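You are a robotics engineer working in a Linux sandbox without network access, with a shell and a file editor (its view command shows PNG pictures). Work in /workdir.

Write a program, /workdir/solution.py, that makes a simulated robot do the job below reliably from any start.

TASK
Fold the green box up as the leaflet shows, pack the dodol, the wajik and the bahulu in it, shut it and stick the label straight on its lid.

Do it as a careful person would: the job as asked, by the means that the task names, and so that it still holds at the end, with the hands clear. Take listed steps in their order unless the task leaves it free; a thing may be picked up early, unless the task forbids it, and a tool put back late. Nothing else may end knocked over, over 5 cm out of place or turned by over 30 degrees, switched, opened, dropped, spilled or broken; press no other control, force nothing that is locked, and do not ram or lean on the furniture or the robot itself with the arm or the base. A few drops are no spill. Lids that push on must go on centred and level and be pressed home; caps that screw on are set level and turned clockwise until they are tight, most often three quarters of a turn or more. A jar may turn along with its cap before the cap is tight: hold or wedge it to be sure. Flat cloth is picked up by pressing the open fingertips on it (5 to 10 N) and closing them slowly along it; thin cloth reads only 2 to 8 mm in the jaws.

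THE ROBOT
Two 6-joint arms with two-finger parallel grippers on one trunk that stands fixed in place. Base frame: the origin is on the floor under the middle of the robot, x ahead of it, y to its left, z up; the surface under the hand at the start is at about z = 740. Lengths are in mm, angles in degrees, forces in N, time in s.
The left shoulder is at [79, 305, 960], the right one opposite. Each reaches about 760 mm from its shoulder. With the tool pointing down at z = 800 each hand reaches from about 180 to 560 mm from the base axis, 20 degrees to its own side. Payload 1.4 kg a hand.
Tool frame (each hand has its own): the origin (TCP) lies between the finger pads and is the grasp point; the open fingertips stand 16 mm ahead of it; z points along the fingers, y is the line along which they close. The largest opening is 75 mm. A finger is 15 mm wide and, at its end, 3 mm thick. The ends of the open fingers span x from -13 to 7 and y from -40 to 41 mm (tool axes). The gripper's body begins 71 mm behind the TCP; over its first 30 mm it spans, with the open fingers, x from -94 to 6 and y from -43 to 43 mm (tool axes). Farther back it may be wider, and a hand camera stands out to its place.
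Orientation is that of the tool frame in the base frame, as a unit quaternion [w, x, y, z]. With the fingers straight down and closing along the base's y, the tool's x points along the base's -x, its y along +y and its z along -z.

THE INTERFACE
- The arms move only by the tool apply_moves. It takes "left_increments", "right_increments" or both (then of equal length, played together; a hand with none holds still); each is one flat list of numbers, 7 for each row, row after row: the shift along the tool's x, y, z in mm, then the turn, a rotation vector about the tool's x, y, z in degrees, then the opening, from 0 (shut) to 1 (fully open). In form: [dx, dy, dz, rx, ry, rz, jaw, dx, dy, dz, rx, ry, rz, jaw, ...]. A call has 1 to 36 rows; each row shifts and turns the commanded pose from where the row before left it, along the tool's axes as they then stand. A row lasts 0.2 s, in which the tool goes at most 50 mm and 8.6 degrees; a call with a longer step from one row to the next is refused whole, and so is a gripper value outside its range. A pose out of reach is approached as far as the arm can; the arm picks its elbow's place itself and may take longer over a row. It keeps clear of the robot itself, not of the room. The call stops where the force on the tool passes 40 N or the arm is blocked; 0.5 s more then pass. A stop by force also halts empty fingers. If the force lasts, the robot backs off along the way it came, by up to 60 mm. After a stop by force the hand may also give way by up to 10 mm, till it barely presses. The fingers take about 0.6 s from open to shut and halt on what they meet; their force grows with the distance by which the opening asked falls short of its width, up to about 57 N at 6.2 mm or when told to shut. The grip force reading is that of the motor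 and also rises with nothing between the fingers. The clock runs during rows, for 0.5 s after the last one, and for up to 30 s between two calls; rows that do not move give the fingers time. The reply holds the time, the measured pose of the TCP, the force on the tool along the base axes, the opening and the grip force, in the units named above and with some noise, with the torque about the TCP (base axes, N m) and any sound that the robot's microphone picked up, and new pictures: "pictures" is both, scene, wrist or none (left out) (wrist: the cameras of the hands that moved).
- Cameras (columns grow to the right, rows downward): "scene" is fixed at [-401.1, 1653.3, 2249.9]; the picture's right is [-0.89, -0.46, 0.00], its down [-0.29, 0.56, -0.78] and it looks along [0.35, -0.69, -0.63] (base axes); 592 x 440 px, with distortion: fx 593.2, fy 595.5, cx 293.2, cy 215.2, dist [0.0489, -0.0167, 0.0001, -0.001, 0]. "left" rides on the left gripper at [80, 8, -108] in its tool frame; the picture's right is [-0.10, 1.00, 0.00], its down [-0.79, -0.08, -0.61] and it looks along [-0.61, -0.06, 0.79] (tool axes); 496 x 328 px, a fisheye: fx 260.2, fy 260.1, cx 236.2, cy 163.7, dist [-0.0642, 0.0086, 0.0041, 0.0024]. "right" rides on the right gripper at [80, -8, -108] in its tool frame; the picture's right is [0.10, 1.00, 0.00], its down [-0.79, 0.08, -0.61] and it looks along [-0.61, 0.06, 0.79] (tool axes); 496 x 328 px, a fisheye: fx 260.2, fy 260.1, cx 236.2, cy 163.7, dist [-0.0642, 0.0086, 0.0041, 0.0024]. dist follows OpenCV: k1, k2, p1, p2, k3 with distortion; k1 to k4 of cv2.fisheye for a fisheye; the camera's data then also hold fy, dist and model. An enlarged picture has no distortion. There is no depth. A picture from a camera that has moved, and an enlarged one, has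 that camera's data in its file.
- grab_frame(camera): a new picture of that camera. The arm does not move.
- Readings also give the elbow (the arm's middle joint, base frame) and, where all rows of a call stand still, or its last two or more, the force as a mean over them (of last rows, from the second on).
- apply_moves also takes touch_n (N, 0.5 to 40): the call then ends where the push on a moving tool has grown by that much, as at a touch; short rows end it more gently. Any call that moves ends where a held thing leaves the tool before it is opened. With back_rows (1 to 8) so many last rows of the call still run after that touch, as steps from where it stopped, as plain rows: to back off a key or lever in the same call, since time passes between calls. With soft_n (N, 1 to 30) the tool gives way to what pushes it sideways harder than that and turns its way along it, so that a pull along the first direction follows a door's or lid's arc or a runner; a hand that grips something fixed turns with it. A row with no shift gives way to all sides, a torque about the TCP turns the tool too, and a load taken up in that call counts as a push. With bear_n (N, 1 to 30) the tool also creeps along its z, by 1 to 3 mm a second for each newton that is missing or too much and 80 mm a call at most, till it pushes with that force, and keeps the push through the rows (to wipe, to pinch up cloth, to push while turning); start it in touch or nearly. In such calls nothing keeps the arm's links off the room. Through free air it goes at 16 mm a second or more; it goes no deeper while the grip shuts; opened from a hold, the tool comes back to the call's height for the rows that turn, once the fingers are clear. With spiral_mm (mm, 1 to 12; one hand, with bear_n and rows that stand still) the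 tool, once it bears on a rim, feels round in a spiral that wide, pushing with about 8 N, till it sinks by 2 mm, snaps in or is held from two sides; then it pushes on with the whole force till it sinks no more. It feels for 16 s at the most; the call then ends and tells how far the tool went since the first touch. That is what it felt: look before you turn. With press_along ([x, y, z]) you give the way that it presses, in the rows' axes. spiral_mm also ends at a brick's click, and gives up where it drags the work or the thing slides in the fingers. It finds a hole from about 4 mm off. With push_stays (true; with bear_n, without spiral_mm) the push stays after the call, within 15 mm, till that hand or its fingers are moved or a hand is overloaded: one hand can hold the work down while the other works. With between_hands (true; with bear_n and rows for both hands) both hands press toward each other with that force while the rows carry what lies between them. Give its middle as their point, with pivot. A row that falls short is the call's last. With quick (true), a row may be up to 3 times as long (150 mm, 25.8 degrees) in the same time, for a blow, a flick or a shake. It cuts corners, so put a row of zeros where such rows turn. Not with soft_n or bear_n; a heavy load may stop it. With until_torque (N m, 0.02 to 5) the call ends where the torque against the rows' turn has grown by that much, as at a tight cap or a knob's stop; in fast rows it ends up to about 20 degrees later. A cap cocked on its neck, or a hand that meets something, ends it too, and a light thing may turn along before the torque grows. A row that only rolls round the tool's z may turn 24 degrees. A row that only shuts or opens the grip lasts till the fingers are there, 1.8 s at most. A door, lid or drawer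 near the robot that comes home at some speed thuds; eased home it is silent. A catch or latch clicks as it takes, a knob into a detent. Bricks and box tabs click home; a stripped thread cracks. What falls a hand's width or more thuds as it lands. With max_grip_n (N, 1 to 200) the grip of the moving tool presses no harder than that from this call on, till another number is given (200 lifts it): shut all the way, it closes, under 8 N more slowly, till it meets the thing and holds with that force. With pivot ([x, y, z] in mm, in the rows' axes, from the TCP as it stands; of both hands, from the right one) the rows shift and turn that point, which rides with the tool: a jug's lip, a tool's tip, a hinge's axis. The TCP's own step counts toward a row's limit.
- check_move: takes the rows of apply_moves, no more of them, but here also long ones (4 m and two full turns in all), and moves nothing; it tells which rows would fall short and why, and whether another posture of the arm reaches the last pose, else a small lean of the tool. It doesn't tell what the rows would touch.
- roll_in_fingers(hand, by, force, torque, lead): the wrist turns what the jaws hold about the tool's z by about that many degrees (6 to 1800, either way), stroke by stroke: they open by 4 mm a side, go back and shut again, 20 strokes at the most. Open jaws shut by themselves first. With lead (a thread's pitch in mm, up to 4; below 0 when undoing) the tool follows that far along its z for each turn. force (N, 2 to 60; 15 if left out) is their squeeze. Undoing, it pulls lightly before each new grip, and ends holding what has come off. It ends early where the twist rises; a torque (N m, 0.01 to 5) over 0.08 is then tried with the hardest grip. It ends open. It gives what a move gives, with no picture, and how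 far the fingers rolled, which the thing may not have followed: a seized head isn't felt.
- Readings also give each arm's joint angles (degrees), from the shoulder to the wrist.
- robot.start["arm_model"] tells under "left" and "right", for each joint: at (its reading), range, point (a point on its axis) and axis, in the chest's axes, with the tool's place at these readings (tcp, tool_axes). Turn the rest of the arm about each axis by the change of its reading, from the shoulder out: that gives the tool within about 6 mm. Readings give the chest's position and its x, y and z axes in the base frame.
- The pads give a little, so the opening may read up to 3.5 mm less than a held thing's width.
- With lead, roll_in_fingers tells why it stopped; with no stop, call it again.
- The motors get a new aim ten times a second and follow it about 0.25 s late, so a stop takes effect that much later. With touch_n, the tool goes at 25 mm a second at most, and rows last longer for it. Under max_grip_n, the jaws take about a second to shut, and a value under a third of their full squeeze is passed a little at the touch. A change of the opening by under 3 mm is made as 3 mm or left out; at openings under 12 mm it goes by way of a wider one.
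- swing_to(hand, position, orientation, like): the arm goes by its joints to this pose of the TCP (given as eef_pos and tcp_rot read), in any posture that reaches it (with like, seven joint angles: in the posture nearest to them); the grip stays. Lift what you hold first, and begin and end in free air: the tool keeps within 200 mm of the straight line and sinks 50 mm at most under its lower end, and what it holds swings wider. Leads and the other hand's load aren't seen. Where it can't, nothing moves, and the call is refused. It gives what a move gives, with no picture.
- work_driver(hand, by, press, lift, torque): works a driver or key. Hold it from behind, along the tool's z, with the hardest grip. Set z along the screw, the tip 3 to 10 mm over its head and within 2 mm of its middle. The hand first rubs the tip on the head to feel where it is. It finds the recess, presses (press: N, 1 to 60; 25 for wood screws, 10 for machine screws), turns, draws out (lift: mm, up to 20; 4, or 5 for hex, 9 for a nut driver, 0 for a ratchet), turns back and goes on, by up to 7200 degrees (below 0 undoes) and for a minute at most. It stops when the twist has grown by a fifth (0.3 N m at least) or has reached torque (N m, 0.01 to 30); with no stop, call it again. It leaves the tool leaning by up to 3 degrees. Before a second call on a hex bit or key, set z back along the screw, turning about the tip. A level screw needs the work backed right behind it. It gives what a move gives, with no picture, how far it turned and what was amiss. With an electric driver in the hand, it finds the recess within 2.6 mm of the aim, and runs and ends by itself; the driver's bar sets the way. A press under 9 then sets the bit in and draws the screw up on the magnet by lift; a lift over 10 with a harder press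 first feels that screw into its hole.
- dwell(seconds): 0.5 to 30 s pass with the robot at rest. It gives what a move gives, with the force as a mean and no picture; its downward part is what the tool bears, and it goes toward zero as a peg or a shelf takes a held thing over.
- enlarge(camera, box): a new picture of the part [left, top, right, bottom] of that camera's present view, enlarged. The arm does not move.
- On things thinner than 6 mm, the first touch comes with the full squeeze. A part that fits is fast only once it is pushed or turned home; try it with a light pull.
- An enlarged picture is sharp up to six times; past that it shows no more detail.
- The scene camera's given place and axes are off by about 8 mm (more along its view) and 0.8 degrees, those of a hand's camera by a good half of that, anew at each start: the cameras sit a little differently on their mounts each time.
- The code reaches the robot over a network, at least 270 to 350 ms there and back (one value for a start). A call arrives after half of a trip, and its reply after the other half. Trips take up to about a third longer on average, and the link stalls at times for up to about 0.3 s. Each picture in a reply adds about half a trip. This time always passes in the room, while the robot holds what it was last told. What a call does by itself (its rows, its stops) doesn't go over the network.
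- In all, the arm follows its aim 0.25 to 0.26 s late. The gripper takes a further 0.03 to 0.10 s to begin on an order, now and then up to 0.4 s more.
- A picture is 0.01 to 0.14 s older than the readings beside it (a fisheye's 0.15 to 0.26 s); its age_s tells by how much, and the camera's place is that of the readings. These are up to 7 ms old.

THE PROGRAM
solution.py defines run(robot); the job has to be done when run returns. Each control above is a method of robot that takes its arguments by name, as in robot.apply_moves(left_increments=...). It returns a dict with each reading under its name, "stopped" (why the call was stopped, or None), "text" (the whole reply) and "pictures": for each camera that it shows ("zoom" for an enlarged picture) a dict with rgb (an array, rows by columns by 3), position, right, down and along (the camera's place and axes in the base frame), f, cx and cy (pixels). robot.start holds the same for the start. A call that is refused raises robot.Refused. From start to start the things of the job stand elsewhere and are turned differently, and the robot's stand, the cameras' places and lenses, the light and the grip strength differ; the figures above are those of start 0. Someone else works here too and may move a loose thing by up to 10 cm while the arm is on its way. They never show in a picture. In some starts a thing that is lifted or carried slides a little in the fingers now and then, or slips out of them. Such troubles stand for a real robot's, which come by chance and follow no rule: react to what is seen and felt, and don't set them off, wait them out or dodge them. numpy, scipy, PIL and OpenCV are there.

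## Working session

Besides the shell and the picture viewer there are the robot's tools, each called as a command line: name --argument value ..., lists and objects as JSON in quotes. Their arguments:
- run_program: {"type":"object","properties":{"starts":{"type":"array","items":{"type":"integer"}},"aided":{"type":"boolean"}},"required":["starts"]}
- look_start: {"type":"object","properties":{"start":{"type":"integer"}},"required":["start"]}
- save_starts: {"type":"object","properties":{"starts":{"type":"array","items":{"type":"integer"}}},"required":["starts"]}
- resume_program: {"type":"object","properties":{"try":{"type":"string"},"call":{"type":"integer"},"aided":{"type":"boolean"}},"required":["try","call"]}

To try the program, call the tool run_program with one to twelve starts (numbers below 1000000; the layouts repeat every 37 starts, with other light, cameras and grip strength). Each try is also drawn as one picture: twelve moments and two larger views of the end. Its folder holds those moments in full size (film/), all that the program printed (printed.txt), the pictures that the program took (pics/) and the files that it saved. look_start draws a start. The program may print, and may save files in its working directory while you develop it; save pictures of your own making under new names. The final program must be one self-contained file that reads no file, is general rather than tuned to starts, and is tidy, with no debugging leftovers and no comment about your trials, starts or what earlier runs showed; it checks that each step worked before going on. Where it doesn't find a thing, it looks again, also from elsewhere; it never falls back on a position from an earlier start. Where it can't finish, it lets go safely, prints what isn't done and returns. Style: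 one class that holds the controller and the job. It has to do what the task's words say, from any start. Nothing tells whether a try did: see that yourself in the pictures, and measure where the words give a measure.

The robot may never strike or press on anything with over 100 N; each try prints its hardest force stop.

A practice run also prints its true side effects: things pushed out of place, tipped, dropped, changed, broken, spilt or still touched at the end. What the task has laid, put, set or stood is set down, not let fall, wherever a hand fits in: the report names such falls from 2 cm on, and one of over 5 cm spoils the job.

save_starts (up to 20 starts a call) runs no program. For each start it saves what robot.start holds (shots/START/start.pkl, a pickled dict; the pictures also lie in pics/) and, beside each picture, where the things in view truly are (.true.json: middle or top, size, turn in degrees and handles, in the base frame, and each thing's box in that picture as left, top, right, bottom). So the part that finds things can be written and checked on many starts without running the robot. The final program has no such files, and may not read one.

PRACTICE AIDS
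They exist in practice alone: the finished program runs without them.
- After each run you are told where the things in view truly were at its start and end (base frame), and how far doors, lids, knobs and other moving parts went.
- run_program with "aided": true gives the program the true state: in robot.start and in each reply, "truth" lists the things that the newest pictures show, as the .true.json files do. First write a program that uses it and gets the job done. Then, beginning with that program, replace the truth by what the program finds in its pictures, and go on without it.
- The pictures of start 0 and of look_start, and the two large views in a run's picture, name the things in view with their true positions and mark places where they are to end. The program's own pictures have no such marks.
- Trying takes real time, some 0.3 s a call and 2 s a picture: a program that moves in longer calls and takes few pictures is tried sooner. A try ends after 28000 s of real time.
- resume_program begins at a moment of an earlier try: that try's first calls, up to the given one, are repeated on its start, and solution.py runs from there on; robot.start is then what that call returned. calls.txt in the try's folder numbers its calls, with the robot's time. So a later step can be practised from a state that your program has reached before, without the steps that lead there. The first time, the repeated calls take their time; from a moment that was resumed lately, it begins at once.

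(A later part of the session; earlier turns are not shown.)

```bash
cd /workdir; ./mk.sh x2; ./st.sh 22 2 3 2>&1 | tail -20; cat ex/x2.py
```

```text
22 robot 146 s; real 66 s; calls 60
steps 3 fold
END Over()
[60] end t=145.2 B365,-59,741,-93,0 liw=27.1 riw=26.4
import glob
def _begin(s, job):
    c = vars(s).setdefault('count', {}); key = job.step.title
    if key.split()[0] in ('roll', 'raise', 'shut', 'lift', 'bend', 'push'): c[key] = c.get(key, 0) + (1 if key[:4] in 'roll shut' else .4)
    g = job.step.goals[job.index, 0]
    say(f"=== {job.step.title} by {job.hand} t={s.reply['t']} cost {job.cost:.0f} along {g[:3, 2] * 10} box {s.box_places[-1]}", 'to %s' % np.r_[job.way[-1, :2, 3], heading(job.way[-1])] if hasattr(job, 'way') else ''); Packer.begin(s, job)
def _play(s, job, phase, **o):
    Packer.play(s, job, phase, **o); phase = phase if isinstance(phase, str) else 'f%.0f' % phase[0]['force'][2]; s.state(phase, job.hand, *([job.holder.hand] if job.holding else []))
    if re.search(SNAP, job.step.title + ':' + phase): zoom(s, s.where(job.hand)[:3, 3], job.step.title + ':' + phase)
def zoom(s, point, tag='', half=46):
    if SIM(s): return
    c = s.robot.start['pictures']['scene']; u, v = np.clip(project(c, carry(inv(camera_pose(c)), point)), 50, (540, 390))
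    r = s.robot.enlarge(camera='scene', box=[int(u - half), int(v - half * .75), int(u + half), int(v + half * .75)])
    im = cv2.resize(r['pictures']['zoom']['rgb'][..., ::-1], (400, 300), interpolation=cv2.INTER_AREA); cv2.putText(im, f'{s.robot.n} {tag}', (4, 14), 0, .45, (0, 255, 255), 1); cv2.imwrite(f'z{s.robot.n:04d}.png', im)
Dev.begin, Dev.play = _begin, _play
SNAP = '^(roll|raise|bend|peel|lay|shut|push the).*:(push|over|down|squeeze|leave|on|off|home|press|away)'
def _recover(s, e): say('SNAG', e); Packer.recover(s, e)
Dev.recover = _recover
def print(*a): pass
def SIM(p): return 'err' in vars(p.robot.r)
def _fit_mount(p, view):
    if not SIM(p): return Packer.fit_mount(p, view)
    h = view.hand; a = p.arms[h]
    a.mean[12:18] = a.learnt[12:18] = p.robot.r.err[h][12:18] + p.random.normal(0, 1, 6) * np.repeat((.08, .5), 3); a.weight[12:18, 12:18] = np.diag(np.repeat((.1, .6), 3) ** -2.)
Dev.fit_mount = _fit_mount
def true_pose_of(p, name, z=TABLE):
    t = p.robot.truth[name]; return vars(p).get('offset', np.eye(4)) @ planar(*t['centre'][:2], t['yaw'], z)
def report_things(p):
    for name, (far, place) in [*p.things.items(), *((k, (0, p.box @ v)) for k, v in p.packed.items())]:
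        key = {'feeder': 'label feeder'}.get(name, name)
        if key in p.robot.truth:
            d = inv(true_pose_of(p, key)) @ place; say(f'   thing {name} far {far:.0f} at {place[:2, 3]} {heading(place):.0f} off {d[:2, 3]} {wrap(2 * heading(d)) / 2:.1f}')
def start_up(p):
    p.get_bearings(); t = p.robot.truth['green box']; p.offset = p.box @ inv(planar(*t['centre'][:2], t['yaw']))
    say('edge', p.table_edge, 'offset', p.offset[:2, 3], heading(p.offset), 't', p.reply['t']); report_things(p)
def checkpoint(p, k):
    if SIM(p):
        v, p.views = p.views, []; log = p.robot.r.__dict__.pop('log', None)
        pickle.dump((p.__dict__ | dict(robot=None), p.robot.r, p.robot.n), open(f'ck{k}.pkl', 'wb')); p.views = v; p.robot.r.log = log
    else: pickle.dump((p.__dict__ | dict(robot=None, views=[]), p.robot.start, p.robot.truth, p.robot.n), open(f'ck{k}_call{p.robot.n}.pkl', 'wb')); p.dump()
def true_place(s):
    M = true_pose_of(s, 'green box'); return np.r_[M[:2, 3], heading(M)]
def TN(n): return 'green box ' + {'front': 'front wall', 'back': 'back wall', 'tuck': 'tuck flap'}.get(n, n.replace('inner', 'inner wall').replace('outer', 'outer wall').replace('top', 'wall top').replace('wing', 'lid wing'))
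def _inspect(s, h, after, *more):
    s.robot.lately = set(); ok = Packer.inspect(s, h, after, *more); off = wrap(s.box_places[-1] - true_place(s))
    fresh = [n for n in list(s.panels)[1:] if TN(n) in s.robot.lately]
    bad = {n: (round(s.angles[n]), round(s.now(n))) for n in fresh if 'top' not in n and abs(s.flap_angle(n) - s.now(n) - (s.now(n.replace('inner', 'top')) if 'inner' in n else 0)) > 9 + 5 * ('wing' in n or 'ear' in n)}
    if norm(off * (1, 1, 3)) > 12 and 'green box' in s.robot.lately: bad['place'] = off
    if bad or not ok: say('   INSPECT', ok, bad)
    if bad and CHEAT:
        s.angles.update({n: s.now(n) for n in fresh}); s.unsure = dict.fromkeys(s.unsure, 2.)
        if 'place' in bad: s.box_places.append(true_place(s)); s.adjust(); s.touched = True; s.look(h)
    return ok
CHEAT = False
def _anchor(s, h):
    a = s.read_pose(h); t = s.reply['t']; Packer.anchor(s, h); say('   ANCHOR', h, s.arms[h].adrift, six(inv(a) @ s.read_pose(h)), s.reply['t'] - t)
Dev.anchor = _anchor
Dev.inspect = _inspect
class Over(BaseException): pass
PATIENCE = 9999
def _persist(s, lack, one_try, tries):
    def f():
        s.k = vars(s).get('k', 0) + 1; checkpoint(s, s.k); say(f'steps {s.k} {lack}')
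        if s.reply['t'] > LIMIT or s.k > STEPS or max([0, *vars(s).get('count', {}).values()]) > REPEAT: raise Over
        try: return one_try()
        except (Snag, Over): raise
        except Exception: say(traceback.format_exc()); s.errors = vars(s).get('errors', 0) + 1; raise Snag('error') if s.errors < 3 else Over
    Packer.persist(s, lack, f, tries)
Dev.persist = _persist
def stages(p):
    p.persist('fold', p.fold_tray, 75); say('TRAY DONE')
    for name in SWEETS: p.persist(name, lambda: p.pack(name), 12); report_things(p)
    with suppress(Snag): p.persist('snug', p.close_ranks, 7)
    try: p.persist('shut', p.shut_lid, 20)
    except (Snag, Over) as e:
        say('SHUT FAILED', repr(e)); p.count = {}
        if p.angles['lid'] < 70: raise
    p.persist('label', p.stick_label, 8); p.inspect('left', {'lid': 90}); say('ALL DONE')
def experiment(p, first=0):
    if not first: start_up(p); checkpoint(p, 0)
    try: stages(p)
    except (Over, Snag) as e: say('END', repr(e))
    p.state('end')
LIMIT, STEPS, REPEAT = 2450, 150, 7.3
def split(s, job, phase, **o):
    ways = job.step.phases[phase]
    for k, w in enumerate(ways): job.step.phases[f'{phase}{k}'] = [w]; s.play(job, f'{phase}{k}', **o)
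```

```bash
cd /workdir; cat src/50_pack.py; cat src/60_work.py
```

```text
    # ---------------------------------------------------------------- packing

    @staticmethod
    def sweet_grips():
        """The poses of a hand on a sweet, and their costs."""
        lean, offset = choices(GRIP_LEANS, GRIP_OFFSETS)
        return placed(spin(Z, 90) @ spin(Y, 180 + lean), np.c_[0 * lean, offset, 3 + 0 * lean],
                      np.c_[-6.3 * np.sign(lean), 0 * lean, 0 * lean]), abs(lean) / 4 + abs(offset) / 3

    def sweet_step(self, title, name, places, costs, jaws, grips=None):
        """A hand comes down to a sweet at one of some places (box frame), changes its opening and goes up again."""
        poses, grip_costs = self.sweet_grips()
        k, grip = choices(range(len(places)), range(len(poses)) if grips is None else grips)
        goals = places[k] @ poses[grip]
        lifts = ((0, -36, 92), (0, -4, 72), (0, -2, 24)) if title == "put" else ((0, 0, 55), (0, 0, 24))
        ways = [to(shift(lift) @ goals, step=20) for lift in lifts]
        step = self.step(f"{title} the {name}", self.put, costs[k] + grip_costs[grip], (name, *self.packed),
                         above=[dict(ways[0], jaw=jaws[0])], near=ways[1:], down=[to(goals, step=8)],
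                         jaw=[to(jaw=jaws[1], rows=2)], up=[dict(way) for way in ways[::-1]])
        step.grips, step.name, step.places, step.down = grip, name, places[k], goals
        return step

    def takes(self, name, grips=None, askew=False):
        """The jobs that take a sweet off the table, the best first. Askew, the fingers turn it as they close."""
        yaw, roll = choices((0, 16, -16, 32, -32), (0, 9, -9)) if askew else np.zeros((2, 1))
        turns = pose(spin(Z, yaw) @ spin(Y, roll), np.outer(abs(roll) / 2.6, Z))
        places = inv(self.box) @ self.things[name][1] @ np.vstack([turns, pose(spin(Z, 180)) @ turns])
        step = self.sweet_step("take", name, places, np.tile(abs(yaw) / 2 + abs(roll), 2), (OPEN if askew else 68, SWEET[0]), grips)
        jobs = [job for h in HANDS for job in self.variants(step, h, self.box, self.margins.get(step.title, 0), 60)]
        return sorted(jobs, key=lambda job: job.cost)

    def take(self, job):
        """Takes a sweet with a light grip, after a last look at it from above."""
        h, name = job.hand, job.step.name
        planned = self.things[name][1]
        self.approach(job)
        view = self.shoot(h)
        seen = view.found.get(name)
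        if seen is None and self.sweet_at(view, name, carry(planned, np.outer((-34, -27, 27, 34), Y) + SWEET * Z)).sum() > 1:
            seen = planned
        if seen is None or norm(seen[:3, 3] - planned[:3, 3]) > 20:
            raise Snag(f"the {name} is not where it was")
        turn = wrap(2 * (heading(seen) - heading(planned))) / 2
        job.place = planar(*seen[:2, 3], heading(planned) + turn) @ inv(planned) @ self.box
        for phase in ("near", "down"):
            self.play(job, phase)
            self.settle(h)
        self.arms[h].load = 40
        self.play(job, "jaw", max_grip_n=SWEET_GRIP)
        self.await_jaws(h)
        self.note(name, None)
        self.check_grip(h, name)
        self.play(job, "up")
        self.check_grip(h, name)

    def nudge_step(self, name, side, end):
        """Shut fingers push a sweet's long side, in the middle or at one end, to where it is easier to take."""
        place, shoulder = self.things[name][1], self.arms["left"].points[0]
        shares = np.array([0, 0.25, 0.5, 0.75, 1])
        moves = swing(-17 * end * Y, Z, 60 * side * end * shares) if end else shift(np.outer(shares, -70 * side * X))
        start, after = (carry(inv(place @ move), shoulder)[:2] for move in moves[[0, -1]])
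        turns, tilts = uprights((20, 36, 50, 58))
        turns = spin(Z, np.degrees(np.arctan2(start[1], start[0]))) @ turns
        balls, radii = carry(pose(turns, 8 * Z), self.fingers[:, :3]), self.fingers[:, 3]
        out = SWEET[0] / 2 + np.where(balls[..., 2] - radii < SWEET[2], radii - side * balls[..., 0], 0).max(1).clip(max=13)
        goals = inv(self.box) @ place @ pose(turns, carry(moves, np.c_[side * out, 29 * end + 0 * out, 8 + 0 * out]))
        clear = shift((inv(self.box) @ place)[:3, 0] * side * 7) @ goals[0]
        costs = tilts / 12 + out / 8 + max(norm(after) - 560, 260 - norm(after), 0) / 2 + abs(unit(after)[0]) * (8 if norm(after) < 625 else -12)
        step = self.step("push the " + name, self.nudge, costs, (name,), above=[to(shift(0, 0, 40) @ clear, jaw=0)], near=[to(clear, step=12)],
                         push=[to(goal, step=9) for goal in goals], leave=[to(shift(0, 0, 50) @ goals[-1])])
        step.name, step.aim = name, place @ moves[-1]
        return step if norm(after) < max(norm(start), 610) else None

    def free_sweet(self, name):
        """Pushes a sweet that can't be taken as it lies, or moves the box away from it."""
        steps = [self.nudge_step(name, side, end) for side in (1, -1) for end in (1, 0, -1)]
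        jobs = [self.arrange(step, self.box) for step in steps if step]
        if any(jobs):
            return self.nudge(min(filter(None, jobs), key=lambda job: job.step.costs[job.hand][job.index]))
        self.obstacles[name] = block(self.things[name][1], np.array([170, 170, 200]))
        self.advance([(0, self.spread_step(0))], move=True)

    def nudge(self, job):
        self.approach(job)
        self.play(job, "near", max_grip_n=200)
        self.settle(job.hand)
        self.play(job, "push")
        self.note(job.step.name, job.step.aim)
        self.play(job, "leave")

    def check_grip(self, h, name):
        if not SWEET[0] - 8 < self.width(h) < SWEET[0] + 5:
            self.arms[h].load = 0
            raise Snag(f"the {name} is not in the fingers")

    def sweet_at(self, view, name, points):
        """Whether a view shows a sweet's wrapper at each of some points."""
        return sample(np.float32(self.wrappers(view)[name]), project(view.camera, carry(inv(self.eye(view)), points)), 0) > 0.5

    def slipped(self, job, view):
        """How far the sweet has slid along itself in the fingers, from where its nearer end is seen."""
        h, step = job.hand, job.step
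        sweet = self.where(h) @ inv(step.down[job.index]) @ step.places[job.index]
        way = np.sign(carry(inv(sweet), self.eye(view)[:3, 3])[1])
        offs = np.arange(-18.0, 19)
        height = SWEET[2] * (abs(carry(inv(sweet), self.eye(view)[:3, 3])[1]) < SWEET[1] / 2)
        seen = self.sweet_at(view, step.name, carry(sweet, np.outer(way * (SWEET[1] / 2 + offs), Y) + height * Z))
        return sweet[:3, 1] * way * (offs[seen].max() + 0.5 if seen.any() else 0)

    def put(self, job):
        """Sets down the sweet that a hand carries."""
        h, a = job.hand, self.arms[job.hand]
        self.begin(job)
        self.check_grip(h, job.step.name)
        job.place = shift(-self.slipped(job, self.shoot(h)) * (1, 1, 0)) @ job.place
        self.play(job, "near")
        self.settle(h)
        self.check_grip(h, job.step.name)
        self.play(job, "down")
        self.move({h: to(force=-1.5 * Z, rows=2)})
        self.note(job.step.name, job.place @ job.step.places[job.index] @ shift(0, 0, -job.step.places[job.index, 2, 3]))
        a.load = 0
        self.play(job, "jaw")
        self.play(job, "up")

    def put_step(self, name, places, costs, takes=None):
        """The step that sets a sweet down at one of some places: with any grip, or with those by which it can be taken."""
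        grips = takes and sorted({job.step.grips[job.index] for job in takes})
        step = self.sweet_step("put", name, np.vstack([places, places @ pose(spin(Z, 180))]), np.tile(costs, 2), (SWEET[0], SWEET[0] + 4.5), grips)
        for h in HANDS if takes else ():
            step.gaps[h][~np.isin(step.grips, [job.step.grips[job.index] for job in takes if job.hand == h])] = -1
        return step

    def free_spots(self, grips):
        """Poses (box frame) on the free table at which the left hand can take a sweet with one of some grips, and their costs."""
        x, y, yaw = choices(np.arange(self.table_edge + 80, 540, 40), range(100, 520, 40), range(0, 360, 24))
        places = planar(x, y, yaw)
        blocks = [*self.obstacles.values(), *self.box_slabs().values(), block(self.box, np.array([200, 110, 3]))]
        room = np.min([box_distance(carry(inv(frame), places[:, :3, 3] + 30 * Z), low - 200 * Z, high) for frame, low, high in blocks], 0)
        q, spare = self.motor_angles("left", places[:, None] @ self.sweet_grips()[0][grips])
        k = np.flatnonzero((room > 55) & (spare.max(1) > 8))
        k = k[self.room(self.body("left", q[k, spare[k].argmax(1)], OPEN)) > 8]
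        costs = self.random.uniform(0, 8, len(k)) - np.minimum(room[k], 130) / 4 - np.minimum(spare[k].max(1), 20) / 2
        best = np.argsort(costs)[:24]
        return inv(self.box) @ places[k[best]], costs[best]

    def shift_sweet(self, take, put, grips):
        """Takes a sweet and sets it down. If that fails with it still held, sets it down on the table."""
        try:
            self.take(take)
            put.step.run(put)
        except Snag as snag:
            if self.arms[take.hand].load:
                with suppress(Snag):
                    self.check_grip(take.hand, take.step.name)
            self.recover(snag)
            self.inspect(take.hand, {})
            for step in (put.step, self.put_step(take.step.name, *self.free_spots(grips), [take])) * 2:
                step.gaps[take.hand][step.grips != take.step.grips[take.index]], step.gaps[OTHER[take.hand]][:] = -1, -1
                job = self.arms[take.hand].load and self.arrange(step, self.box)
                with suppress(Snag):
                    job and self.put(job)

    def spread_step(self, x):
        """Shut fingers go down between the sweets and open, to make room for one more. They push at the middle, lest the sweets turn."""
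        y, lean = choices((9, 6, 3, -2, -8), (32, 36, 40, 44, 48))
        goals = placed(spin(Z, 90) @ spin(Y, 180 - lean), np.c_[0 * y, y, 10 + 0 * y], 6.3 * X)
        return self.step("make room", self.spread, 3 * abs(y + 1 - 0.23 * lean), tuple(SWEETS), above=[to(shift(x, -24, 80) @ goals, jaw=OPEN)],
                         near=[to(jaw=0, rows=3), to(shift(x, -4, 60) @ goals), to(shift(x, 0, 22) @ goals, step=25)],
                         down=[to(shift(x, 0, 0) @ goals, step=8)],
                         spread=[to(shift(x * (ROOM - jaw) / ROOM, 0, 0) @ goals, jaw=jaw, rows=2) for jaw in (20, 32, 44, ROOM)],
                         leave=[to(jaw=40, rows=2), to(shift(0, -4, 60) @ goals), to(shift(0, -24, 80) @ goals)])

    def play_all(self, job):
        self.begin(job)
        for phase in list(job.step.phases)[1:]:
            self.play(job, phase, max_grip_n=200)
            if phase == "near":
                self.settle(job.hand)

    def spread(self, job):
        self.play_all(job)
        for spot in self.packed.values():
            spot[0, 3] = np.copysign(max(abs(spot[0, 3]), (ROOM + SWEET[0]) / 2 + 4.5), spot[0, 3])

    def pack(self, name):
        """One try at bringing a sweet into the box, or a step toward it. Tells whether it was there already."""
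        if name in self.packed:
            return True
        if self.packed:
            self.view_inside()
        xs = np.arange(-34.0, 35)
        ends = [carry(spot, np.outer((-42, 0, 42), Y))[:, 0] for other, spot in self.packed.items() if other != name]
        room = np.min([abs(xs[:, None] - end).min(1) - SWEET[0] / 2 for end in ends] or [99 - xs], 0)
        x, room = xs[room.argmax()], room.max()
        if 6 < room < (27, 25, 0)[min(self.failures.get("make room", 0), 2)]:
            self.advance([(0, self.spread_step(x))])
            return False
        self.seek(name)
        if name in self.packed:
            return False
        slot = planar(x, 2, 0, 2 * HALF_CARD + SWEET[2] * (room < 25))[None]
        step = self.put_step(name, slot, np.zeros(1))
        grips = np.unique(step.grips[step.gaps["left"] >= min(step.gaps["left"].max(), 1)])
        takes = self.takes(name, grips)
        step = takes and self.put_step(name, slot, np.zeros(1), takes)
        put = step and self.arrange(step, self.box)
        if takes and not put:
            self.advance([(0, step)], move=True)
            return False
        if not put:
            takes = self.takes(name) or self.takes(name, askew=True)
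            put = takes and self.arrange(self.put_step(name, *self.free_spots(grips), takes[:12]), self.box)
        if not put:
            self.free_sweet(name)
            return False
        take = next(job for job in takes if job.hand == put.hand and job.step.grips[job.index] == put.step.grips[put.index])
        self.shift_sweet(take, put, grips)
        self.seek(name)
        return False

    def snug_step(self, name, jaw=44):
        """A hand astride a side wall runs one finger down its inner face, and pushes the sweet there toward the middle."""
        out = np.sign(self.packed[name][0, 3])
        y, flip, lean = choices((0, 7, -7), (1, -1), (0, 16, -16, 26, -26, 34, -34, 42, -42, 50, -50))
        x = Y * flip[:, None]
        turns = aimed(-Z * cos(lean[:, None]) + x * sin(lean[:, None]), x)

        def at(face, z, back=0, **more):
            tips = np.c_[0 * y + out * (face + jaw / 2), y - back * np.sign(lean * flip), 0 * y + z]
            return to(placed(turns, tips, np.outer(-6.3 * np.sign(lean), X)), jaw=jaw, **more)

        step = self.step(f"push the {name} in", self.snug, abs(lean) / 8 + abs(y) / 2, [name, *self.side_wall("right" if out > 0 else "left")],
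                         above=[at(77, 100, 24)], near=[at(77, 72, 4), at(77, 32)],
                         push=[at(92, 32, rows=4), at(92, 12, rows=4), to(rows=2), at(73, 12, rows=5), to(rows=2)],
                         leave=[at(78, 16), at(78, 72, 4), at(78, 100, 24)])
        step.name = name
        return step

    def snug(self, job):
        self.play_all(job)
        spot = self.packed[job.step.name]
        spot[0, 3] = np.copysign(SWEET[0] + 1, spot[0, 3])

    def close_ranks(self):
        """One try at pushing the outer sweets clear of where the lid's wings come down. Tells whether they are clear already."""
        steps = [(0, self.snug_step(name)) for name, spot in self.packed.items() if abs(spot[0, 3]) > SWEET[0] + 3]
        if steps:
            self.advance(steps)
        return not steps

    # ---------------------------------------------------------------- shutting

    def wing_step(self, name, yaw):
        """One finger sweeps a wing of the upright lid round and squeezes it toward the lid, which the other finger backs.

        The other hand steadies the lid by its tuck.
        """
        panel, rest, lid = self.panels[name], self.angles[name], self.folded()["lid"]
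        flip, lean = choices((1, -1), (40, 30, 48, 55, 20))
        x, costs = panel.axis * flip[:, None], abs(lean - 40) / 5
        lean = lean * np.where(x[:, 1] > 0.5, -1, 1)
< truncated lines 264-323 >
...        tip = np.c_[-6.3 * np.sign(lean), finger * np.sign(upright[:, 1, 1]) * jaw / 2, 0 * lean]
            return to(placed(spin(X, tilt) @ upright, point + X * spot[:, None], tip), jaw=jaw, at=tip, force=force, angles=angles, **more)

        def on_tuck(lid, tuck, clear=0, up=0, press=1.0, **more):
            angles = {"lid": lid, "tuck": tuck}
            frames = self.folded(angles)
            front, rear, normal = carry(frames["tuck"], corner + 41 * Y), carry(frames["lid"], corner - heel * Y), frames["lid"][:3, 2]
            tilt = np.clip(np.degrees(np.arctan2(*(rear - front)[:0:-1])), max(lid - 42, -14), 36)
            jaw = (rear - front) @ normal / (spin(X, tilt) @ Y @ normal) + clear
            push = frames["tuck"][:3, 2] * self.moment("tuck", tuck) / 41 if clear else -Z * press * self.moment("lid", lid) / WEDGE_LEVER
            return at(angles, tilt, front + up * Z, -1, min(jaw, OPEN), push, **more)

        def on_lid(lid, press, tilt=0, jaw=OPEN, up=0, **more):
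            point = carry(self.folded({"lid": lid})["lid"], corner - heel * Y)
            return at({"lid": lid, "tuck": 90 + (90 - lid) * 0.7}, tilt, point + up * Z, 1, jaw, -Z * press, **more)

        def home(press):
            stages = (73, 1.5, 27, 38), (75, 2, 14, 46), (78, 3, 3, 55), (82, 4, 0, 64), (88, 5, 0, OPEN), (90, 5, 0, OPEN)
            return [on_lid(lid, press * self.moment("lid", lid) / (104 - heel) + more, tilt, jaw, rows=3) for lid, more, tilt, jaw in stages]

        above = on_tuck(start, rest, OPEN, 55)
        step = self.step(
            "shut the lid", self.shut, costs, ("lid", "tuck"), above=[above], near=[on_tuck(start, rest, OPEN, 12)],
            over=[on_tuck(start + (first - start) * t ** 0.6, rest + (caught - rest) * t, 12 - 9 * t, rows=2) for t in (0, 0.25, 0.5, 0.75, 1)],
            wedge=[on_tuck(first + (second - first) * t, caught + (bent - caught) * t, press=t, rows=2) for t in (0.25, 0.5, 0.75, 1)],
            down=[on_tuck(lid, bent, rows=2) for lid in np.linspace(second, 72, 9)[1:]],
            home=home(1), press=[on_lid(90, LID_PRESS, rows=4)], leave=[on_lid(90, 0, rows=4), on_lid(90, 0, up=70)],
            away=[dict(above, angles={"lid": 45})])
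        step.harder = [([on_tuck(72, bent, press=press, rows=4)], home(press)) for press in (1.4, 1.8)]
        step.back = [on_tuck(lid, bent, press=0, rows=2) for lid in (60, 50, 42)] + [on_tuck(40, 90, 12, rows=5), on_tuck(40, 90, OPEN, 60)]
        step.after, step.disturbs, tuck = {"lid": 90}, ["tuck"], self.set_by(rest, bent, 6)
        step.mishaps = [{"lid": lid, "tuck": tuck if lid < 60 else 90 + (90 - lid) * 0.7} for lid in (15, 30, 42, 54, 66, 78)]
        return step

    def shortfall(self, h):
        """How far above their aim the fingertips have been held up."""
        return self.where(h)[2, 3] - self.arms[h].goal[2, 3]

    def shut(self, job):
        h = job.hand
        self.begin(job)
        for phase in ("near", "over", "wedge", "down"):
            self.play(job, phase, max_grip_n=200)
            if phase != "wedge":
                self.settle(h)
        home = "home"
        for harder, firmer in job.step.harder:
            if self.shortfall(h) > 4:
                home = firmer
                self.play(job, harder)
                self.wait(CREEP / 2)
        if self.shortfall(h) > 8:
            return self.play(job, job.step.back)
        self.play(job, home)
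        if self.shortfall(h) < 3:
            self.angles.update(tuck=90, back=91)
            self.play(job, "press")
            self.wait(CREEP / 2)
        self.play(job, "leave")
        self.play(job, "away")

    def press_step(self, title, points, force):
        """Shut fingertips press straight down on some points of the lid, one after the other, and last near its front edge."""
        turns, tilts = uprights()
        ways, hop = [], 14 + 95 * cos(min(self.angles["lid"], 90))
        for point in *points, LID - 40 * Y:
            above = to(pose(turns, point + hop * Z), force=0 * Z, rows=3)
            ways += [above, to(pose(turns, point), force=-2 * Z, rows=2), to(force=-force * Z, rows=2), to(rows=2), dict(above)]
        step = self.step(title, self.press, tilts / 3, tuple(self.panels), above=[to(pose(turns, points[0] + 70 * Z), jaw=OPEN)],
                         near=[to(jaw=0, rows=3), to(pose(turns, points[0] + (hop + 1) * Z))], press=ways[:-1],
                         leave=[ways[-1], to(pose(turns, LID - 40 * Y + 70 * Z))])
        step.after, step.mishaps = {"lid": 90, "tuck": 90}, [{"lid": 78, "tuck": 100}, {"lid": 54, "tuck": 45}]
        return step

    def press(self, job):
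        """Presses on the lid, and feels whether it lies down on the walls."""
        self.begin(job)
        self.play(job, "near", max_grip_n=200)
        self.settle(job.hand)
        self.play(job, "press")
        self.lid_home = self.shortfall(job.hand) < 5
        self.play(job, "leave")

    def shut_lid(self):
        """One try at shutting the lid, at a place where it can then be labelled. Tells whether it was shut already."""
        a, steps = self.angles, []
        self.lid_home &= a["lid"] > 70
        if self.lid_home:
            a.update(lid=90, tuck=90)
            return True
        if a["lid"] < 30:
            steps = [(abs(yaw) / 10, self.wing_step(side + " wing", yaw)) for side in HANDS if a[side + " wing"] < 82 for yaw in (0, 18, -18)]
            steps = steps or [(rank, self.tuck_step(peak)) for rank, peak in ((0, 102), (1, 95)) if a["tuck"] < 44]
        if a["lid"] > 64:
            steps = [(0, self.press_step("press the lid home", [LID - 40 * Y + x * X for x in (0, 50, -50)], 15))]
        if not steps:
            lay = self.lay_step(dict.fromkeys(self.peels(), 0))
            steps = [(abs(heel - 46), self.shut_step(heel)) for heel in (46, 50, 42)]
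            for _, step in steps:
                step.needs = [lay] * (self.slack < 12)
        self.advance(steps)
        return False

    # ---------------------------------------------------------------- labelling

    @staticmethod
    def label_grips(places):
        """Poses of a hand that holds the end of a label at some places; their slopes, kinds of hold, and costs."""
        flips, leans = choices((1, -1), (0, 18, -18, 33, -33, -48, -62))
        k, slope, kind = choices(range(len(places)), (45, 35, 55, 65, 76), range(len(flips)))
        turns = aimed(Y * cos(slope[:, None]) - Z * sin(slope[:, None]), X * flips[kind, None]) @ spin(Y, leans[kind])
        return places[k], pose(turns, -LABEL_GRIP * Y), slope, kind, abs(slope - 42) / 1.5 + abs(leans[kind]) / 3.5

    def peel_step(self, draw):
        """A hand pinches the end of the label that stands out from the feeder, and takes the label off, drawing it back by a share."""
        places, grips, _, kinds, costs = self.label_grips((inv(self.box) @ self.things["label"][1])[None])
        step = self.step("peel the label", self.peel, costs, ("label", "feeder"),
                         above=[to(places @ grips @ shift(0, 0, -48 - 12 * draw), jaw=44)], near=[to(places @ grips @ shift(0, 0, -25))],
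                         on=[to(places @ grips)], pinch=[to(jaw=22, rows=2), to(places @ grips @ shift(0, 0, -1), jaw=0, rows=4)],
                         off=[to(places @ shift(0, -back * draw, up) @ grips, step=6) for back, up in ((6, 8), (18, 30), (30, 85))])
        step.kinds = kinds
        return step

    def peels(self):
        """The best job that takes the label, for each hand and each kind of hold."""
        for share, draw in zip(*choices((1, 0), (1, 0, -0.6))):
            step = self.peel_step(draw)
            margin = share * self.margins.get(step.title, 0)
            jobs = {(h, step.kinds[job.index]): job for h in HANDS for job in self.variants(step, h, self.box, margin, 72)[::-1]}
            if jobs:
                return jobs
        return {}

    def peel(self, job):
        h = job.hand
        self.approach(job)
        for phase in ("near", "on"):
            self.play(job, phase)
            self.settle(h)
        self.play(job, "pinch", max_grip_n=200)
        self.play(job, "off")
        self.arms[h].load, self.label_hold = 40, (h, job.step.kinds[job.index])

    def lay_step(self, holds):
        """The label's free end is set on the lid and the rest lowered after it; the other hand holds it while the fingers leave.

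        holds: the hands and kinds of hold to choose from, with their costs.
        """
        places, grips, slopes, kinds, costs = self.label_grips(planar(*LID[:2], np.array([0, 180]), LID[2]))
        free = LABEL[1] / 2 + LABEL_GRIP

        def at(angle, up=0, back=0, jaw=0, **more):
            lifts = np.c_[0 * slopes, LABEL_DRAG + free * (1 - cos(angle)) - back + jaw / 2 * sin(slopes),
                          free * sin(angle) + up + (3 + jaw / 2) * cos(slopes)]
            return to(places @ shift(lifts) @ grips, jaw=jaw, **more)

        step = self.step("lay the label", self.lay, costs, tuple(self.panels), True,
                         above=[at(slopes, 40, angles={"lid": 90, "tuck": 90})], near=[at(slopes, 12)],
                         down=[at(slopes * share, step=6) for share in (1, 0.75, 0.5, 0.25, 0)] + [to(force=-2 * Z, rows=2)],
                         leave=[at(0 * slopes, 1, 0, 20, force=0 * Z, rows=3), at(0 * slopes, 3, 34, 20, step=5), at(0 * slopes, 60, 50, 20)])
        step.spots, step.hold = [LID + (x, y, 0) for x in (0, 16, -16) for y in (-32, -22, 22, 32)], 7.0
        step.held_from = -4
        for h in HANDS:
            extra = np.array([holds.get((h, kind), np.inf) for kind in kinds])
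            step.gaps[h][np.isinf(extra)], step.costs[h] = -1, step.costs[h] + extra.clip(max=0)
        step.kinds = kinds
        return step

    def lay_job(self, holds):
        """The best way to lay a label that is held in one of some ways: with the other hand's help, or else without."""
        step = self.lay_step(holds)
        for step.held in True, False:
            job = self.arrange(step, self.box)
            if job:
                return job
        raise Snag("the label can't be brought to the lid")

    def lay(self, job):
        self.begin(job)
        self.play(job, "near")
        self.settle(job.hand)
        self.arms[job.hand].load = 0
        self.play(job, "down")
        if job.holder:
            with suppress(Snag):
                self.hold(job)
        self.play(job, "leave")
        self.end(job)

    def label_on_lid(self):
        """Looks at the shut box from above. Returns the label's pose in the box frame, if it lies on the lid."""
        for h in "right", "left", "right":
            view = self.view_of(h, self.box @ shift(LID), np.array([150, 100, 0]), (200, 270))
            if view and self.look(h, view):
                place = self.spot_label(view, carry(self.box, LID), 45, True)
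                return None if place is None else inv(self.box) @ place
        raise Snag("the lid can't be seen")

    def stick_label(self):
        """One try at taking the label to the lid, or at rubbing it on once it lies there. Tells whether that is done."""
        if not any(a.load for a in self.arms.values()):
            place = self.label_on_lid()
            if not self.shut_lid():
                return False
            if place is not None:
                spots = carry(place, [(x, y, 0) for x, y in ((0, 0), (-19, 29), (19, 29), (19, 0), (19, -29), (-19, -29), (-19, 0))])
                return self.advance([(0, self.press_step("press the label on", spots, 11))])
            self.seek_label()
            peels = self.peels()
            lay = self.lay_job({hold: job.cost for hold, job in peels.items()})
            self.peel(peels[lay.hand, lay.step.kinds[lay.index]])
        self.lay(self.lay_job({self.label_hold: 0}))
        return False

    # ---------------------------------------------------------------- the job

    def get_bearings(self):
        """Learns the errors of both arms from the flat blank, and finds the table's edge and the things."""
        views = [self.prepare(h, self.robot.start["pictures"][h]) for h in HANDS]
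        for view in views:
            self.fit_mount(view)
            self.look(view.hand, view)
        for h in HANDS:
            self.park(OTHER[h])
            views += self.calibrate(h, 9)
            colours = np.vstack([view.rgb[::6, ::6].reshape(-1, 3) for view in views if view.hand == h])
            self.arms[h].white = np.median(colours[colours.min(1) > np.percentile(colours.min(1), 60)], 0)
        self.table_edge = self.find_table_edge(views)
        self.note_leaflet()
        for view in views:
            self.notice(view)
            if view.hand == "right" and "label" not in self.things:
                self.note_label(view)
        self.seek_label()
        for name in SWEETS:
            if name not in self.things:
                self.seek(name)
        self.note_leaflet()

    def note_leaflet(self):
        """Keeps the arms from the back of the table, where the leaflet stands, except where things are known to lie."""
        back = max(self.table_edge + 460, carry(self.box, self.edges.points)[:, 0].max())
        ys = [place[1, 3] for _, place in self.things.values() if place[0, 3] > back - 110]
        left, right = min([y - 85 for y in ys if y > 0] + [600]), max([y + 85 for y in ys if y < 0] + [-600])
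        self.obstacles["leaflet"] = (planar(back, 0, 0) @ pose(spin(Y, 20)), np.array([0, right, 0]), np.array([200, left, 300]))

    def persist(self, lack, one_try, tries):
        """Repeats a stage until it finds that it is done. After any mishap it lets go and looks at the box again."""
        for _ in range(tries):
            try:
                if one_try():
                    return
            except Exception as mishap:
                with suppress(Exception):
                    self.recover(mishap)
                    self.inspect("left", {})
            if self.reply["t"] > PATIENCE:
                break
        raise Snag(lack)

    def work(self):
        try:
            self.get_bearings()
            self.persist("the box is not folded", self.fold_tray, 75)
            for name in SWEETS:
                self.persist(f"the {name} is not packed", lambda: self.pack(name), 12)
            with suppress(Snag):
                self.persist("the sweets lie apart", self.close_ranks, 7)
            self.persist("the lid is not shut", self.shut_lid, 20)
            self.persist("the label is not on the lid", self.stick_label, 10)
            self.persist("the lid has not stayed shut", self.shut_lid, 3)
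            print("done")
        except Snag as snag:
            print("not done:", snag)
        for h in HANDS:
            with suppress(Snag):
                self.arms[h].load = 0
                self.travel(h, shift(0, 0, 60) @ self.arms[h].goal, OPEN)
                self.park(h)
```

```bash
cd /workdir; (time T=300 ./dr.sh "[22]" - - ) 2>&1 | tail -30; cat dry.py
```

```text
22 [305. -53. -88.] edge 222 | 42 steps 9 slides 1446s cpu 118 |  Lli Lri >305,-66,-96 Lt >322,-61,-102 Lf Ff Ff >348,-175,-53 liftlid >444,-126,-14 Pb Plbe Plfe >401,-52,-55 Prbe Prfe Fri raiseright rollright Fli raiseleft >427,-22,-62 rollleft putdodol putdodol putwajik makeroom putbahulu Pthedodolin Pthewajikin >432,-21,-93 bendrwat0 bendlwat-18 >458,-47,-45 Fthet >450,-46,-46 shutlid presslidhome laylabel presslabelon done

real	1m58.283s
user	1m54.677s
sys	0m3.308s
import glob, pickle, sys, time, os, json, re, traceback
os.environ['OPENBLAS_NUM_THREADS']='1'
exec(''.join(open(f).read() for f in sorted(glob.glob('/workdir/src/[0-8]*.py'))))
np.set_printoptions(precision=0, suppress=True, linewidth=200)
EDGE={0:175,13:231,15:280,2:180,21:190,24:188,3:285,5:178,7:173,9:141,1:156,10:176,12:236,16:290,17:172,18:284,20:177,25:219,26:276,4:183,6:123,14:134,19:221,22:222,23:227,8:194}
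class Dry(Packer):
    """Kinematics only."""
    def send(s, orders, **o): s.clock += .2*max(map(len,orders.values()))+.9
    def wait(s, t): s.clock += t
    def joints(s, h): return s.arms[h].q if hasattr(s.arms[h],'q') else Packer.joints(s,h)
    def width(s, h): return 9 if vars(s).get('rolling') and s.arms[h].jaw < 1 and s.arms[h].effort[2] > -3 else 46 if s.arms[h].load else max(s.arms[h].jaw, 2)
    def settle(s,*a,**k): s.clock += 1.5
    def adjust(s): pass
    def anchor(s, h): pass
    def press_tabs(s, job): s.clicks = 2; s.clock += 45
    def roll(s, job): s.rolling = True; Packer.roll(s, job); s.rolling = False
    def shoot(s, h): s.clock += .6; return SimpleNamespace(hand=h,q=s.arms[h].q,found={k:v[1] for k,v in s.things.items()})
    def look(s,*a,**k): return None
    def slipped(s,*a): return 0*Z
    def seek(s, name): s.clock += 5; return
    def seek_label(s): s.clock += 5
    def await_jaws(s, h): s.clock += 1
    def view_inside(s): s.clock += 5
    def persist(s, lack, f, n):
        if 'dodol' in lack or 'not shut' in lack: pickle.dump(s.__dict__|dict(get_bearings=None), open(f'/workdir/sim/out/dry{s.n}_{lack.split()[1]}.pkl','wb'))
        if lack.split()[1] == STOP: raise Snag('stop')
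        if s.skip and s.skip not in lack: return
        s.skip=None; Packer.persist(s, lack, f, n)
    def label_on_lid(s): return shift(LID) if s.log[-1].startswith('lay') else None
    def begin(s, job):
        t=job.step.title
        s.log.append('>%d,%d,%d'%tuple(np.r_[job.way[-1,:2,3],heading(job.way[-1])]) if hasattr(job,'way') else re.sub(r' from.*','',t).replace('left ','l').replace('right ','r').replace('lever ','L').replace('fold ','F').replace('push ','P').replace(' the ','').replace(' ','').replace('wing','w').replace('inner','i').replace('front','f').replace('back','b').replace('ear','e').replace('tuck','t'))
        Packer.begin(s, job); s.ok=True
    def nudge(s, job):
        Packer.nudge(s, job); s.log.append('nudge')
    def recover(s, e):
        if sum(x[0]=='!' for x in s.log)>10: raise RuntimeError('stuck')
        os.environ.get('TB') and traceback.print_exc()
        s.log.append('!'+str(e).split()[-1]); s.ok=False; Packer.recover(s,e)
    def inspect(s, h, after, *more):
        s.clock += 3
        if s.ok:
            s.angles.update(after)
            if s.log[-1]=='liftlid': s.angles['tuck']=7
            if s.log[-1]=='pushback': s.angles['lid']=float(os.environ.get('LID',7))
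            if any('outer' in k and v>85 for k,v in after.items()): s.angles.update({k:90 for k in s.angles if 'ear' in k and k.split()[0] in list(after)[0]},front=88,back=87)
            if len(s.log)>1 and s.log[-1]=='makeroom':
                for k,v in s.packed.items(): s.packed[k]=planar(np.sign(v[0,3])*54,3,0,3)
            if 'ear' not in s.log[-1] and s.log[-1][0] in '>F': s.box_places.append(s.box_places[-1]+s.random.normal(0,1,3)*(6,6,2))
        s.ok=False
def load(n, seed=0):
    st=pickle.load(open(f'/workdir/shots/{n}/start.pkl','rb')); p=Dry(SimpleNamespace(start=st,check_move=dict,Refused=KeyError)); p.log=[]; p.clock=95; p.ok=False; p.random=np.random.default_rng(seed)
    T={t['name']:t for f in glob.glob(f'/workdir/shots/{n}/pics/*.true.json') for t in json.load(open(f))['things']}
    p.box_places=[np.r_[T['green box']['centre'][:2],T['green box']['yaw']]]
    for i,k in enumerate(SWEETS): t=T.get(k,dict(centre=[300+110*i,480],yaw=40*i)); p.note(k,planar(*t['centre'][:2],t['yaw']))
    t=T.get('label',dict(centre=[400,-380],yaw=-90)); L=planar(*t['centre'][:2],t['yaw']); p.note('label',L@shift(0,0,75)); p.note('feeder',L@shift(0,44,0))
    floor=carry(p.box,np.c_[p.panels['floor'].outline,np.zeros(4)])[:,0].min()
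    p.table_edge=EDGE.get(n,min(floor-25,260,min(v[1][0,3] for v in p.things.values())-60))
    p.note_leaflet()
    p.get_bearings=lambda:None; p.T=T; p.n=n; p.skip=None
    return p
def again(n, stage):
    p=Dry.__new__(Dry); p.__dict__.update(pickle.load(open(f'/workdir/sim/out/dry{n}_{stage}.pkl','rb'))); p.get_bearings=lambda:None; p.skip=stage; p.log=[]; p.clock=0; p.note_leaflet(); [vars(a).setdefault('adrift',False) for a in p.arms.values()]; return p
FROM, STOP = (sys.argv[2:]+['-','-'])[:2]
def print(*a, **k): p.log.append(' '.join(map(str,a))) if 'again' not in a[0] else 0
if __name__=='__main__':
  for n in eval(sys.argv[1]):
    p=load(n%37,n) if FROM=='-' else again(n,FROM); t=time.time(); b=p.box_places[0]
    try: p.work()
    except RuntimeError: pickle.dump(p.__dict__|dict(get_bearings=None), open(f'/workdir/sim/out/dry{n}_dead.pkl','wb')); p.log.append(str({k:round(v) for k,v in p.angles.items() if v})+str(p.box_places[-1]))
    except Exception: p.log.append(traceback.format_exc()[-400:])
    sys.stdout.write(f"{n} {b} edge {p.table_edge:.0f} | {len(p.log)} steps {sum(x[0]=='>' for x in p.log)} slides {p.clock:.0f}s cpu {time.time()-t:.0f} | {re.sub(r'(( [^ ]+){1,4}?)\1{2,}',r'\1 ...',' '+' '.join(p.log))}\n"); sys.stdout.flush()
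```

```bash
cd /workdir; grep -n "def advance" -A62 src/40_fold.py; grep -n "def begin" -B22 -A30 src/30_plan.py
```

```text
459:    def advance(self, steps, move=False):
460-        """Does the best of some steps that can be done. Where there is no good one, or if told to, it moves the box.
461-
462-        Tells whether a step ran to its end.
463-        """
464-        ranked = sorted(((rank + 3 * self.failures.get(step.title, 0), step) for rank, step in steps), key=lambda s: s[0])
465-
466-        def first(steps):
467-            return next(filter(None, (self.arrange(step, self.box) for step in steps if not move)), None)
468-
469-        safe = self.box_room(self.box[None])[0, -2:].min() > -20
470-        job = (safe and first(step for rank, step in ranked if rank < 10) or self.shift_for([step for rank, step in steps if rank < 10])
471-               or first(step for rank, step in ranked))
472-        if not job:
473-            self.slack, self.margins = min(self.slack + 4, 32), {title: margin // 2 for title, margin in self.margins.items()}
474-            raise Snag("no step can be done with the box where it is")
475-        before, ended = dict(self.angles), not hasattr(job, "way")
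476-        try:
477-            job.step.run(job)
478-        except Snag as snag:
479-            self.recover(snag)
480-            ended = False
481-            if re.search("out of reach|no free way", str(snag)):
482-                self.margins[job.step.title] = self.margins.get(job.step.title, 0) + 6
483-        self.inspect(job.hand, job.step.after, job.step.disturbs, job.step.mishaps)
484-        if hasattr(job, "way"):
485-            self.failures = {}
486-        elif all(abs(self.angles[name] - before[name]) < 3 for name in job.step.after):
487-            self.failures[job.step.title] = self.failures.get(job.step.title, 0) + 1
488-        if not hasattr(job, "way"):
489-            self.slack = 0
490-        return ended
491-
492-    def fold_tray(self):
493-        steps = self.folding_steps()
494-        if steps:
495-            self.advance(steps)
496-        return not steps
124-            np.maximum.at(best, k, spare)
125-        return np.minimum(best, np.max([self.prospects(later, places) for later in step.needs], 0)) if step.needs else best
126-
127-    # ---------------------------------------------------------------- doing a step
128-
129-    def approach(self, job):
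130-        job.place, job.slip, job.holding = self.box, np.eye(4), False
131-        self.reach(job.hand, self.box @ job.step.goals[job.index, 0], job.step.jaws[job.index, 0], job.body)
132-        self.rehearse(job)
133-
134-    def rehearse(self, job, **others):
135-        """Makes sure, before anything is touched, that the robot will let the hands go through with a step.
136-
137-        The check is coarser than the move itself, so a step that has often been turned down is tried all the same.
138-        """
139-        title = job.step.title
140-        fault = self.objection({job.hand: self.ways(job, sum(job.step.phases.values(), [])), **others})
141-        if fault and self.vetoes.count(title) < 4:
142-            self.vetoes.append(title)
143-            self.margins[title] = self.margins.get(title, 0) + 6
144-            raise Snag("the step would fall short: " + fault)
145-
146:    def begin(self, job):
147-        """Brings a hand to its step, with a last look at the box from where it is done."""
148-        h, planned, angles = job.hand, self.box, dict(self.angles)
149-        self.approach(job)
150-        view = self.shoot(h)
151-        fit = self.look(h, view=view)
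152-        job.place = self.eye(view) @ inv(fit.eye) if fit else self.box
153-        if (norm(carry(job.place, self.edges.points) - carry(planned, self.edges.points)).max() > 25
154-                or any(abs(self.angles[name] - angles[name]) > 10 for name in job.step.after)):
155-            raise Snag("the box is not as it was")
156-        self.touched = True
157-
158-    def hold(self, job):
159-        """Presses the box to the table with the other hand, which may pinch a panel for that."""
160-        holder = job.holder
161-        holder.above, goal = self.box @ holder.step.goals[holder.index, :2]
162-        self.travel(holder.hand, holder.above, holder.step.jaws[holder.index, 0])
163-        press = to(goal, force=-job.step.hold * Z, at=holder.step.at[holder.index, 1], rows=2)
164-        if not job.step.held_from:
165-            self.rehearse(job, **{holder.hand: press})
166-        ways = [goal, to(rows=2), to(jaw=0, rows=4)] if holder.step.touch else [shift(0, 0, 7) @ goal, dict(press, force=-3 * Z)]
167-        self.move({holder.hand: ways + [press]}, 15, max_grip_n=200)
168-        job.holding = True
169-
170-    @staticmethod
171-    def ways(job, phase):
172-        """The waypoints, in the base frame, of a phase of a job, or of some others in the box frame."""
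173-        return [dict(way, goal=job.place @ way["goal"][job.index] @ job.slip, force=job.place[:3, :3] @ way["force"],
174-                     at=np.broadcast_to(way["at"], (len(way["goal"]), 3))[job.index])
175-                for way in (job.step.phases[phase] if isinstance(phase, str) else phase)]
176-
```

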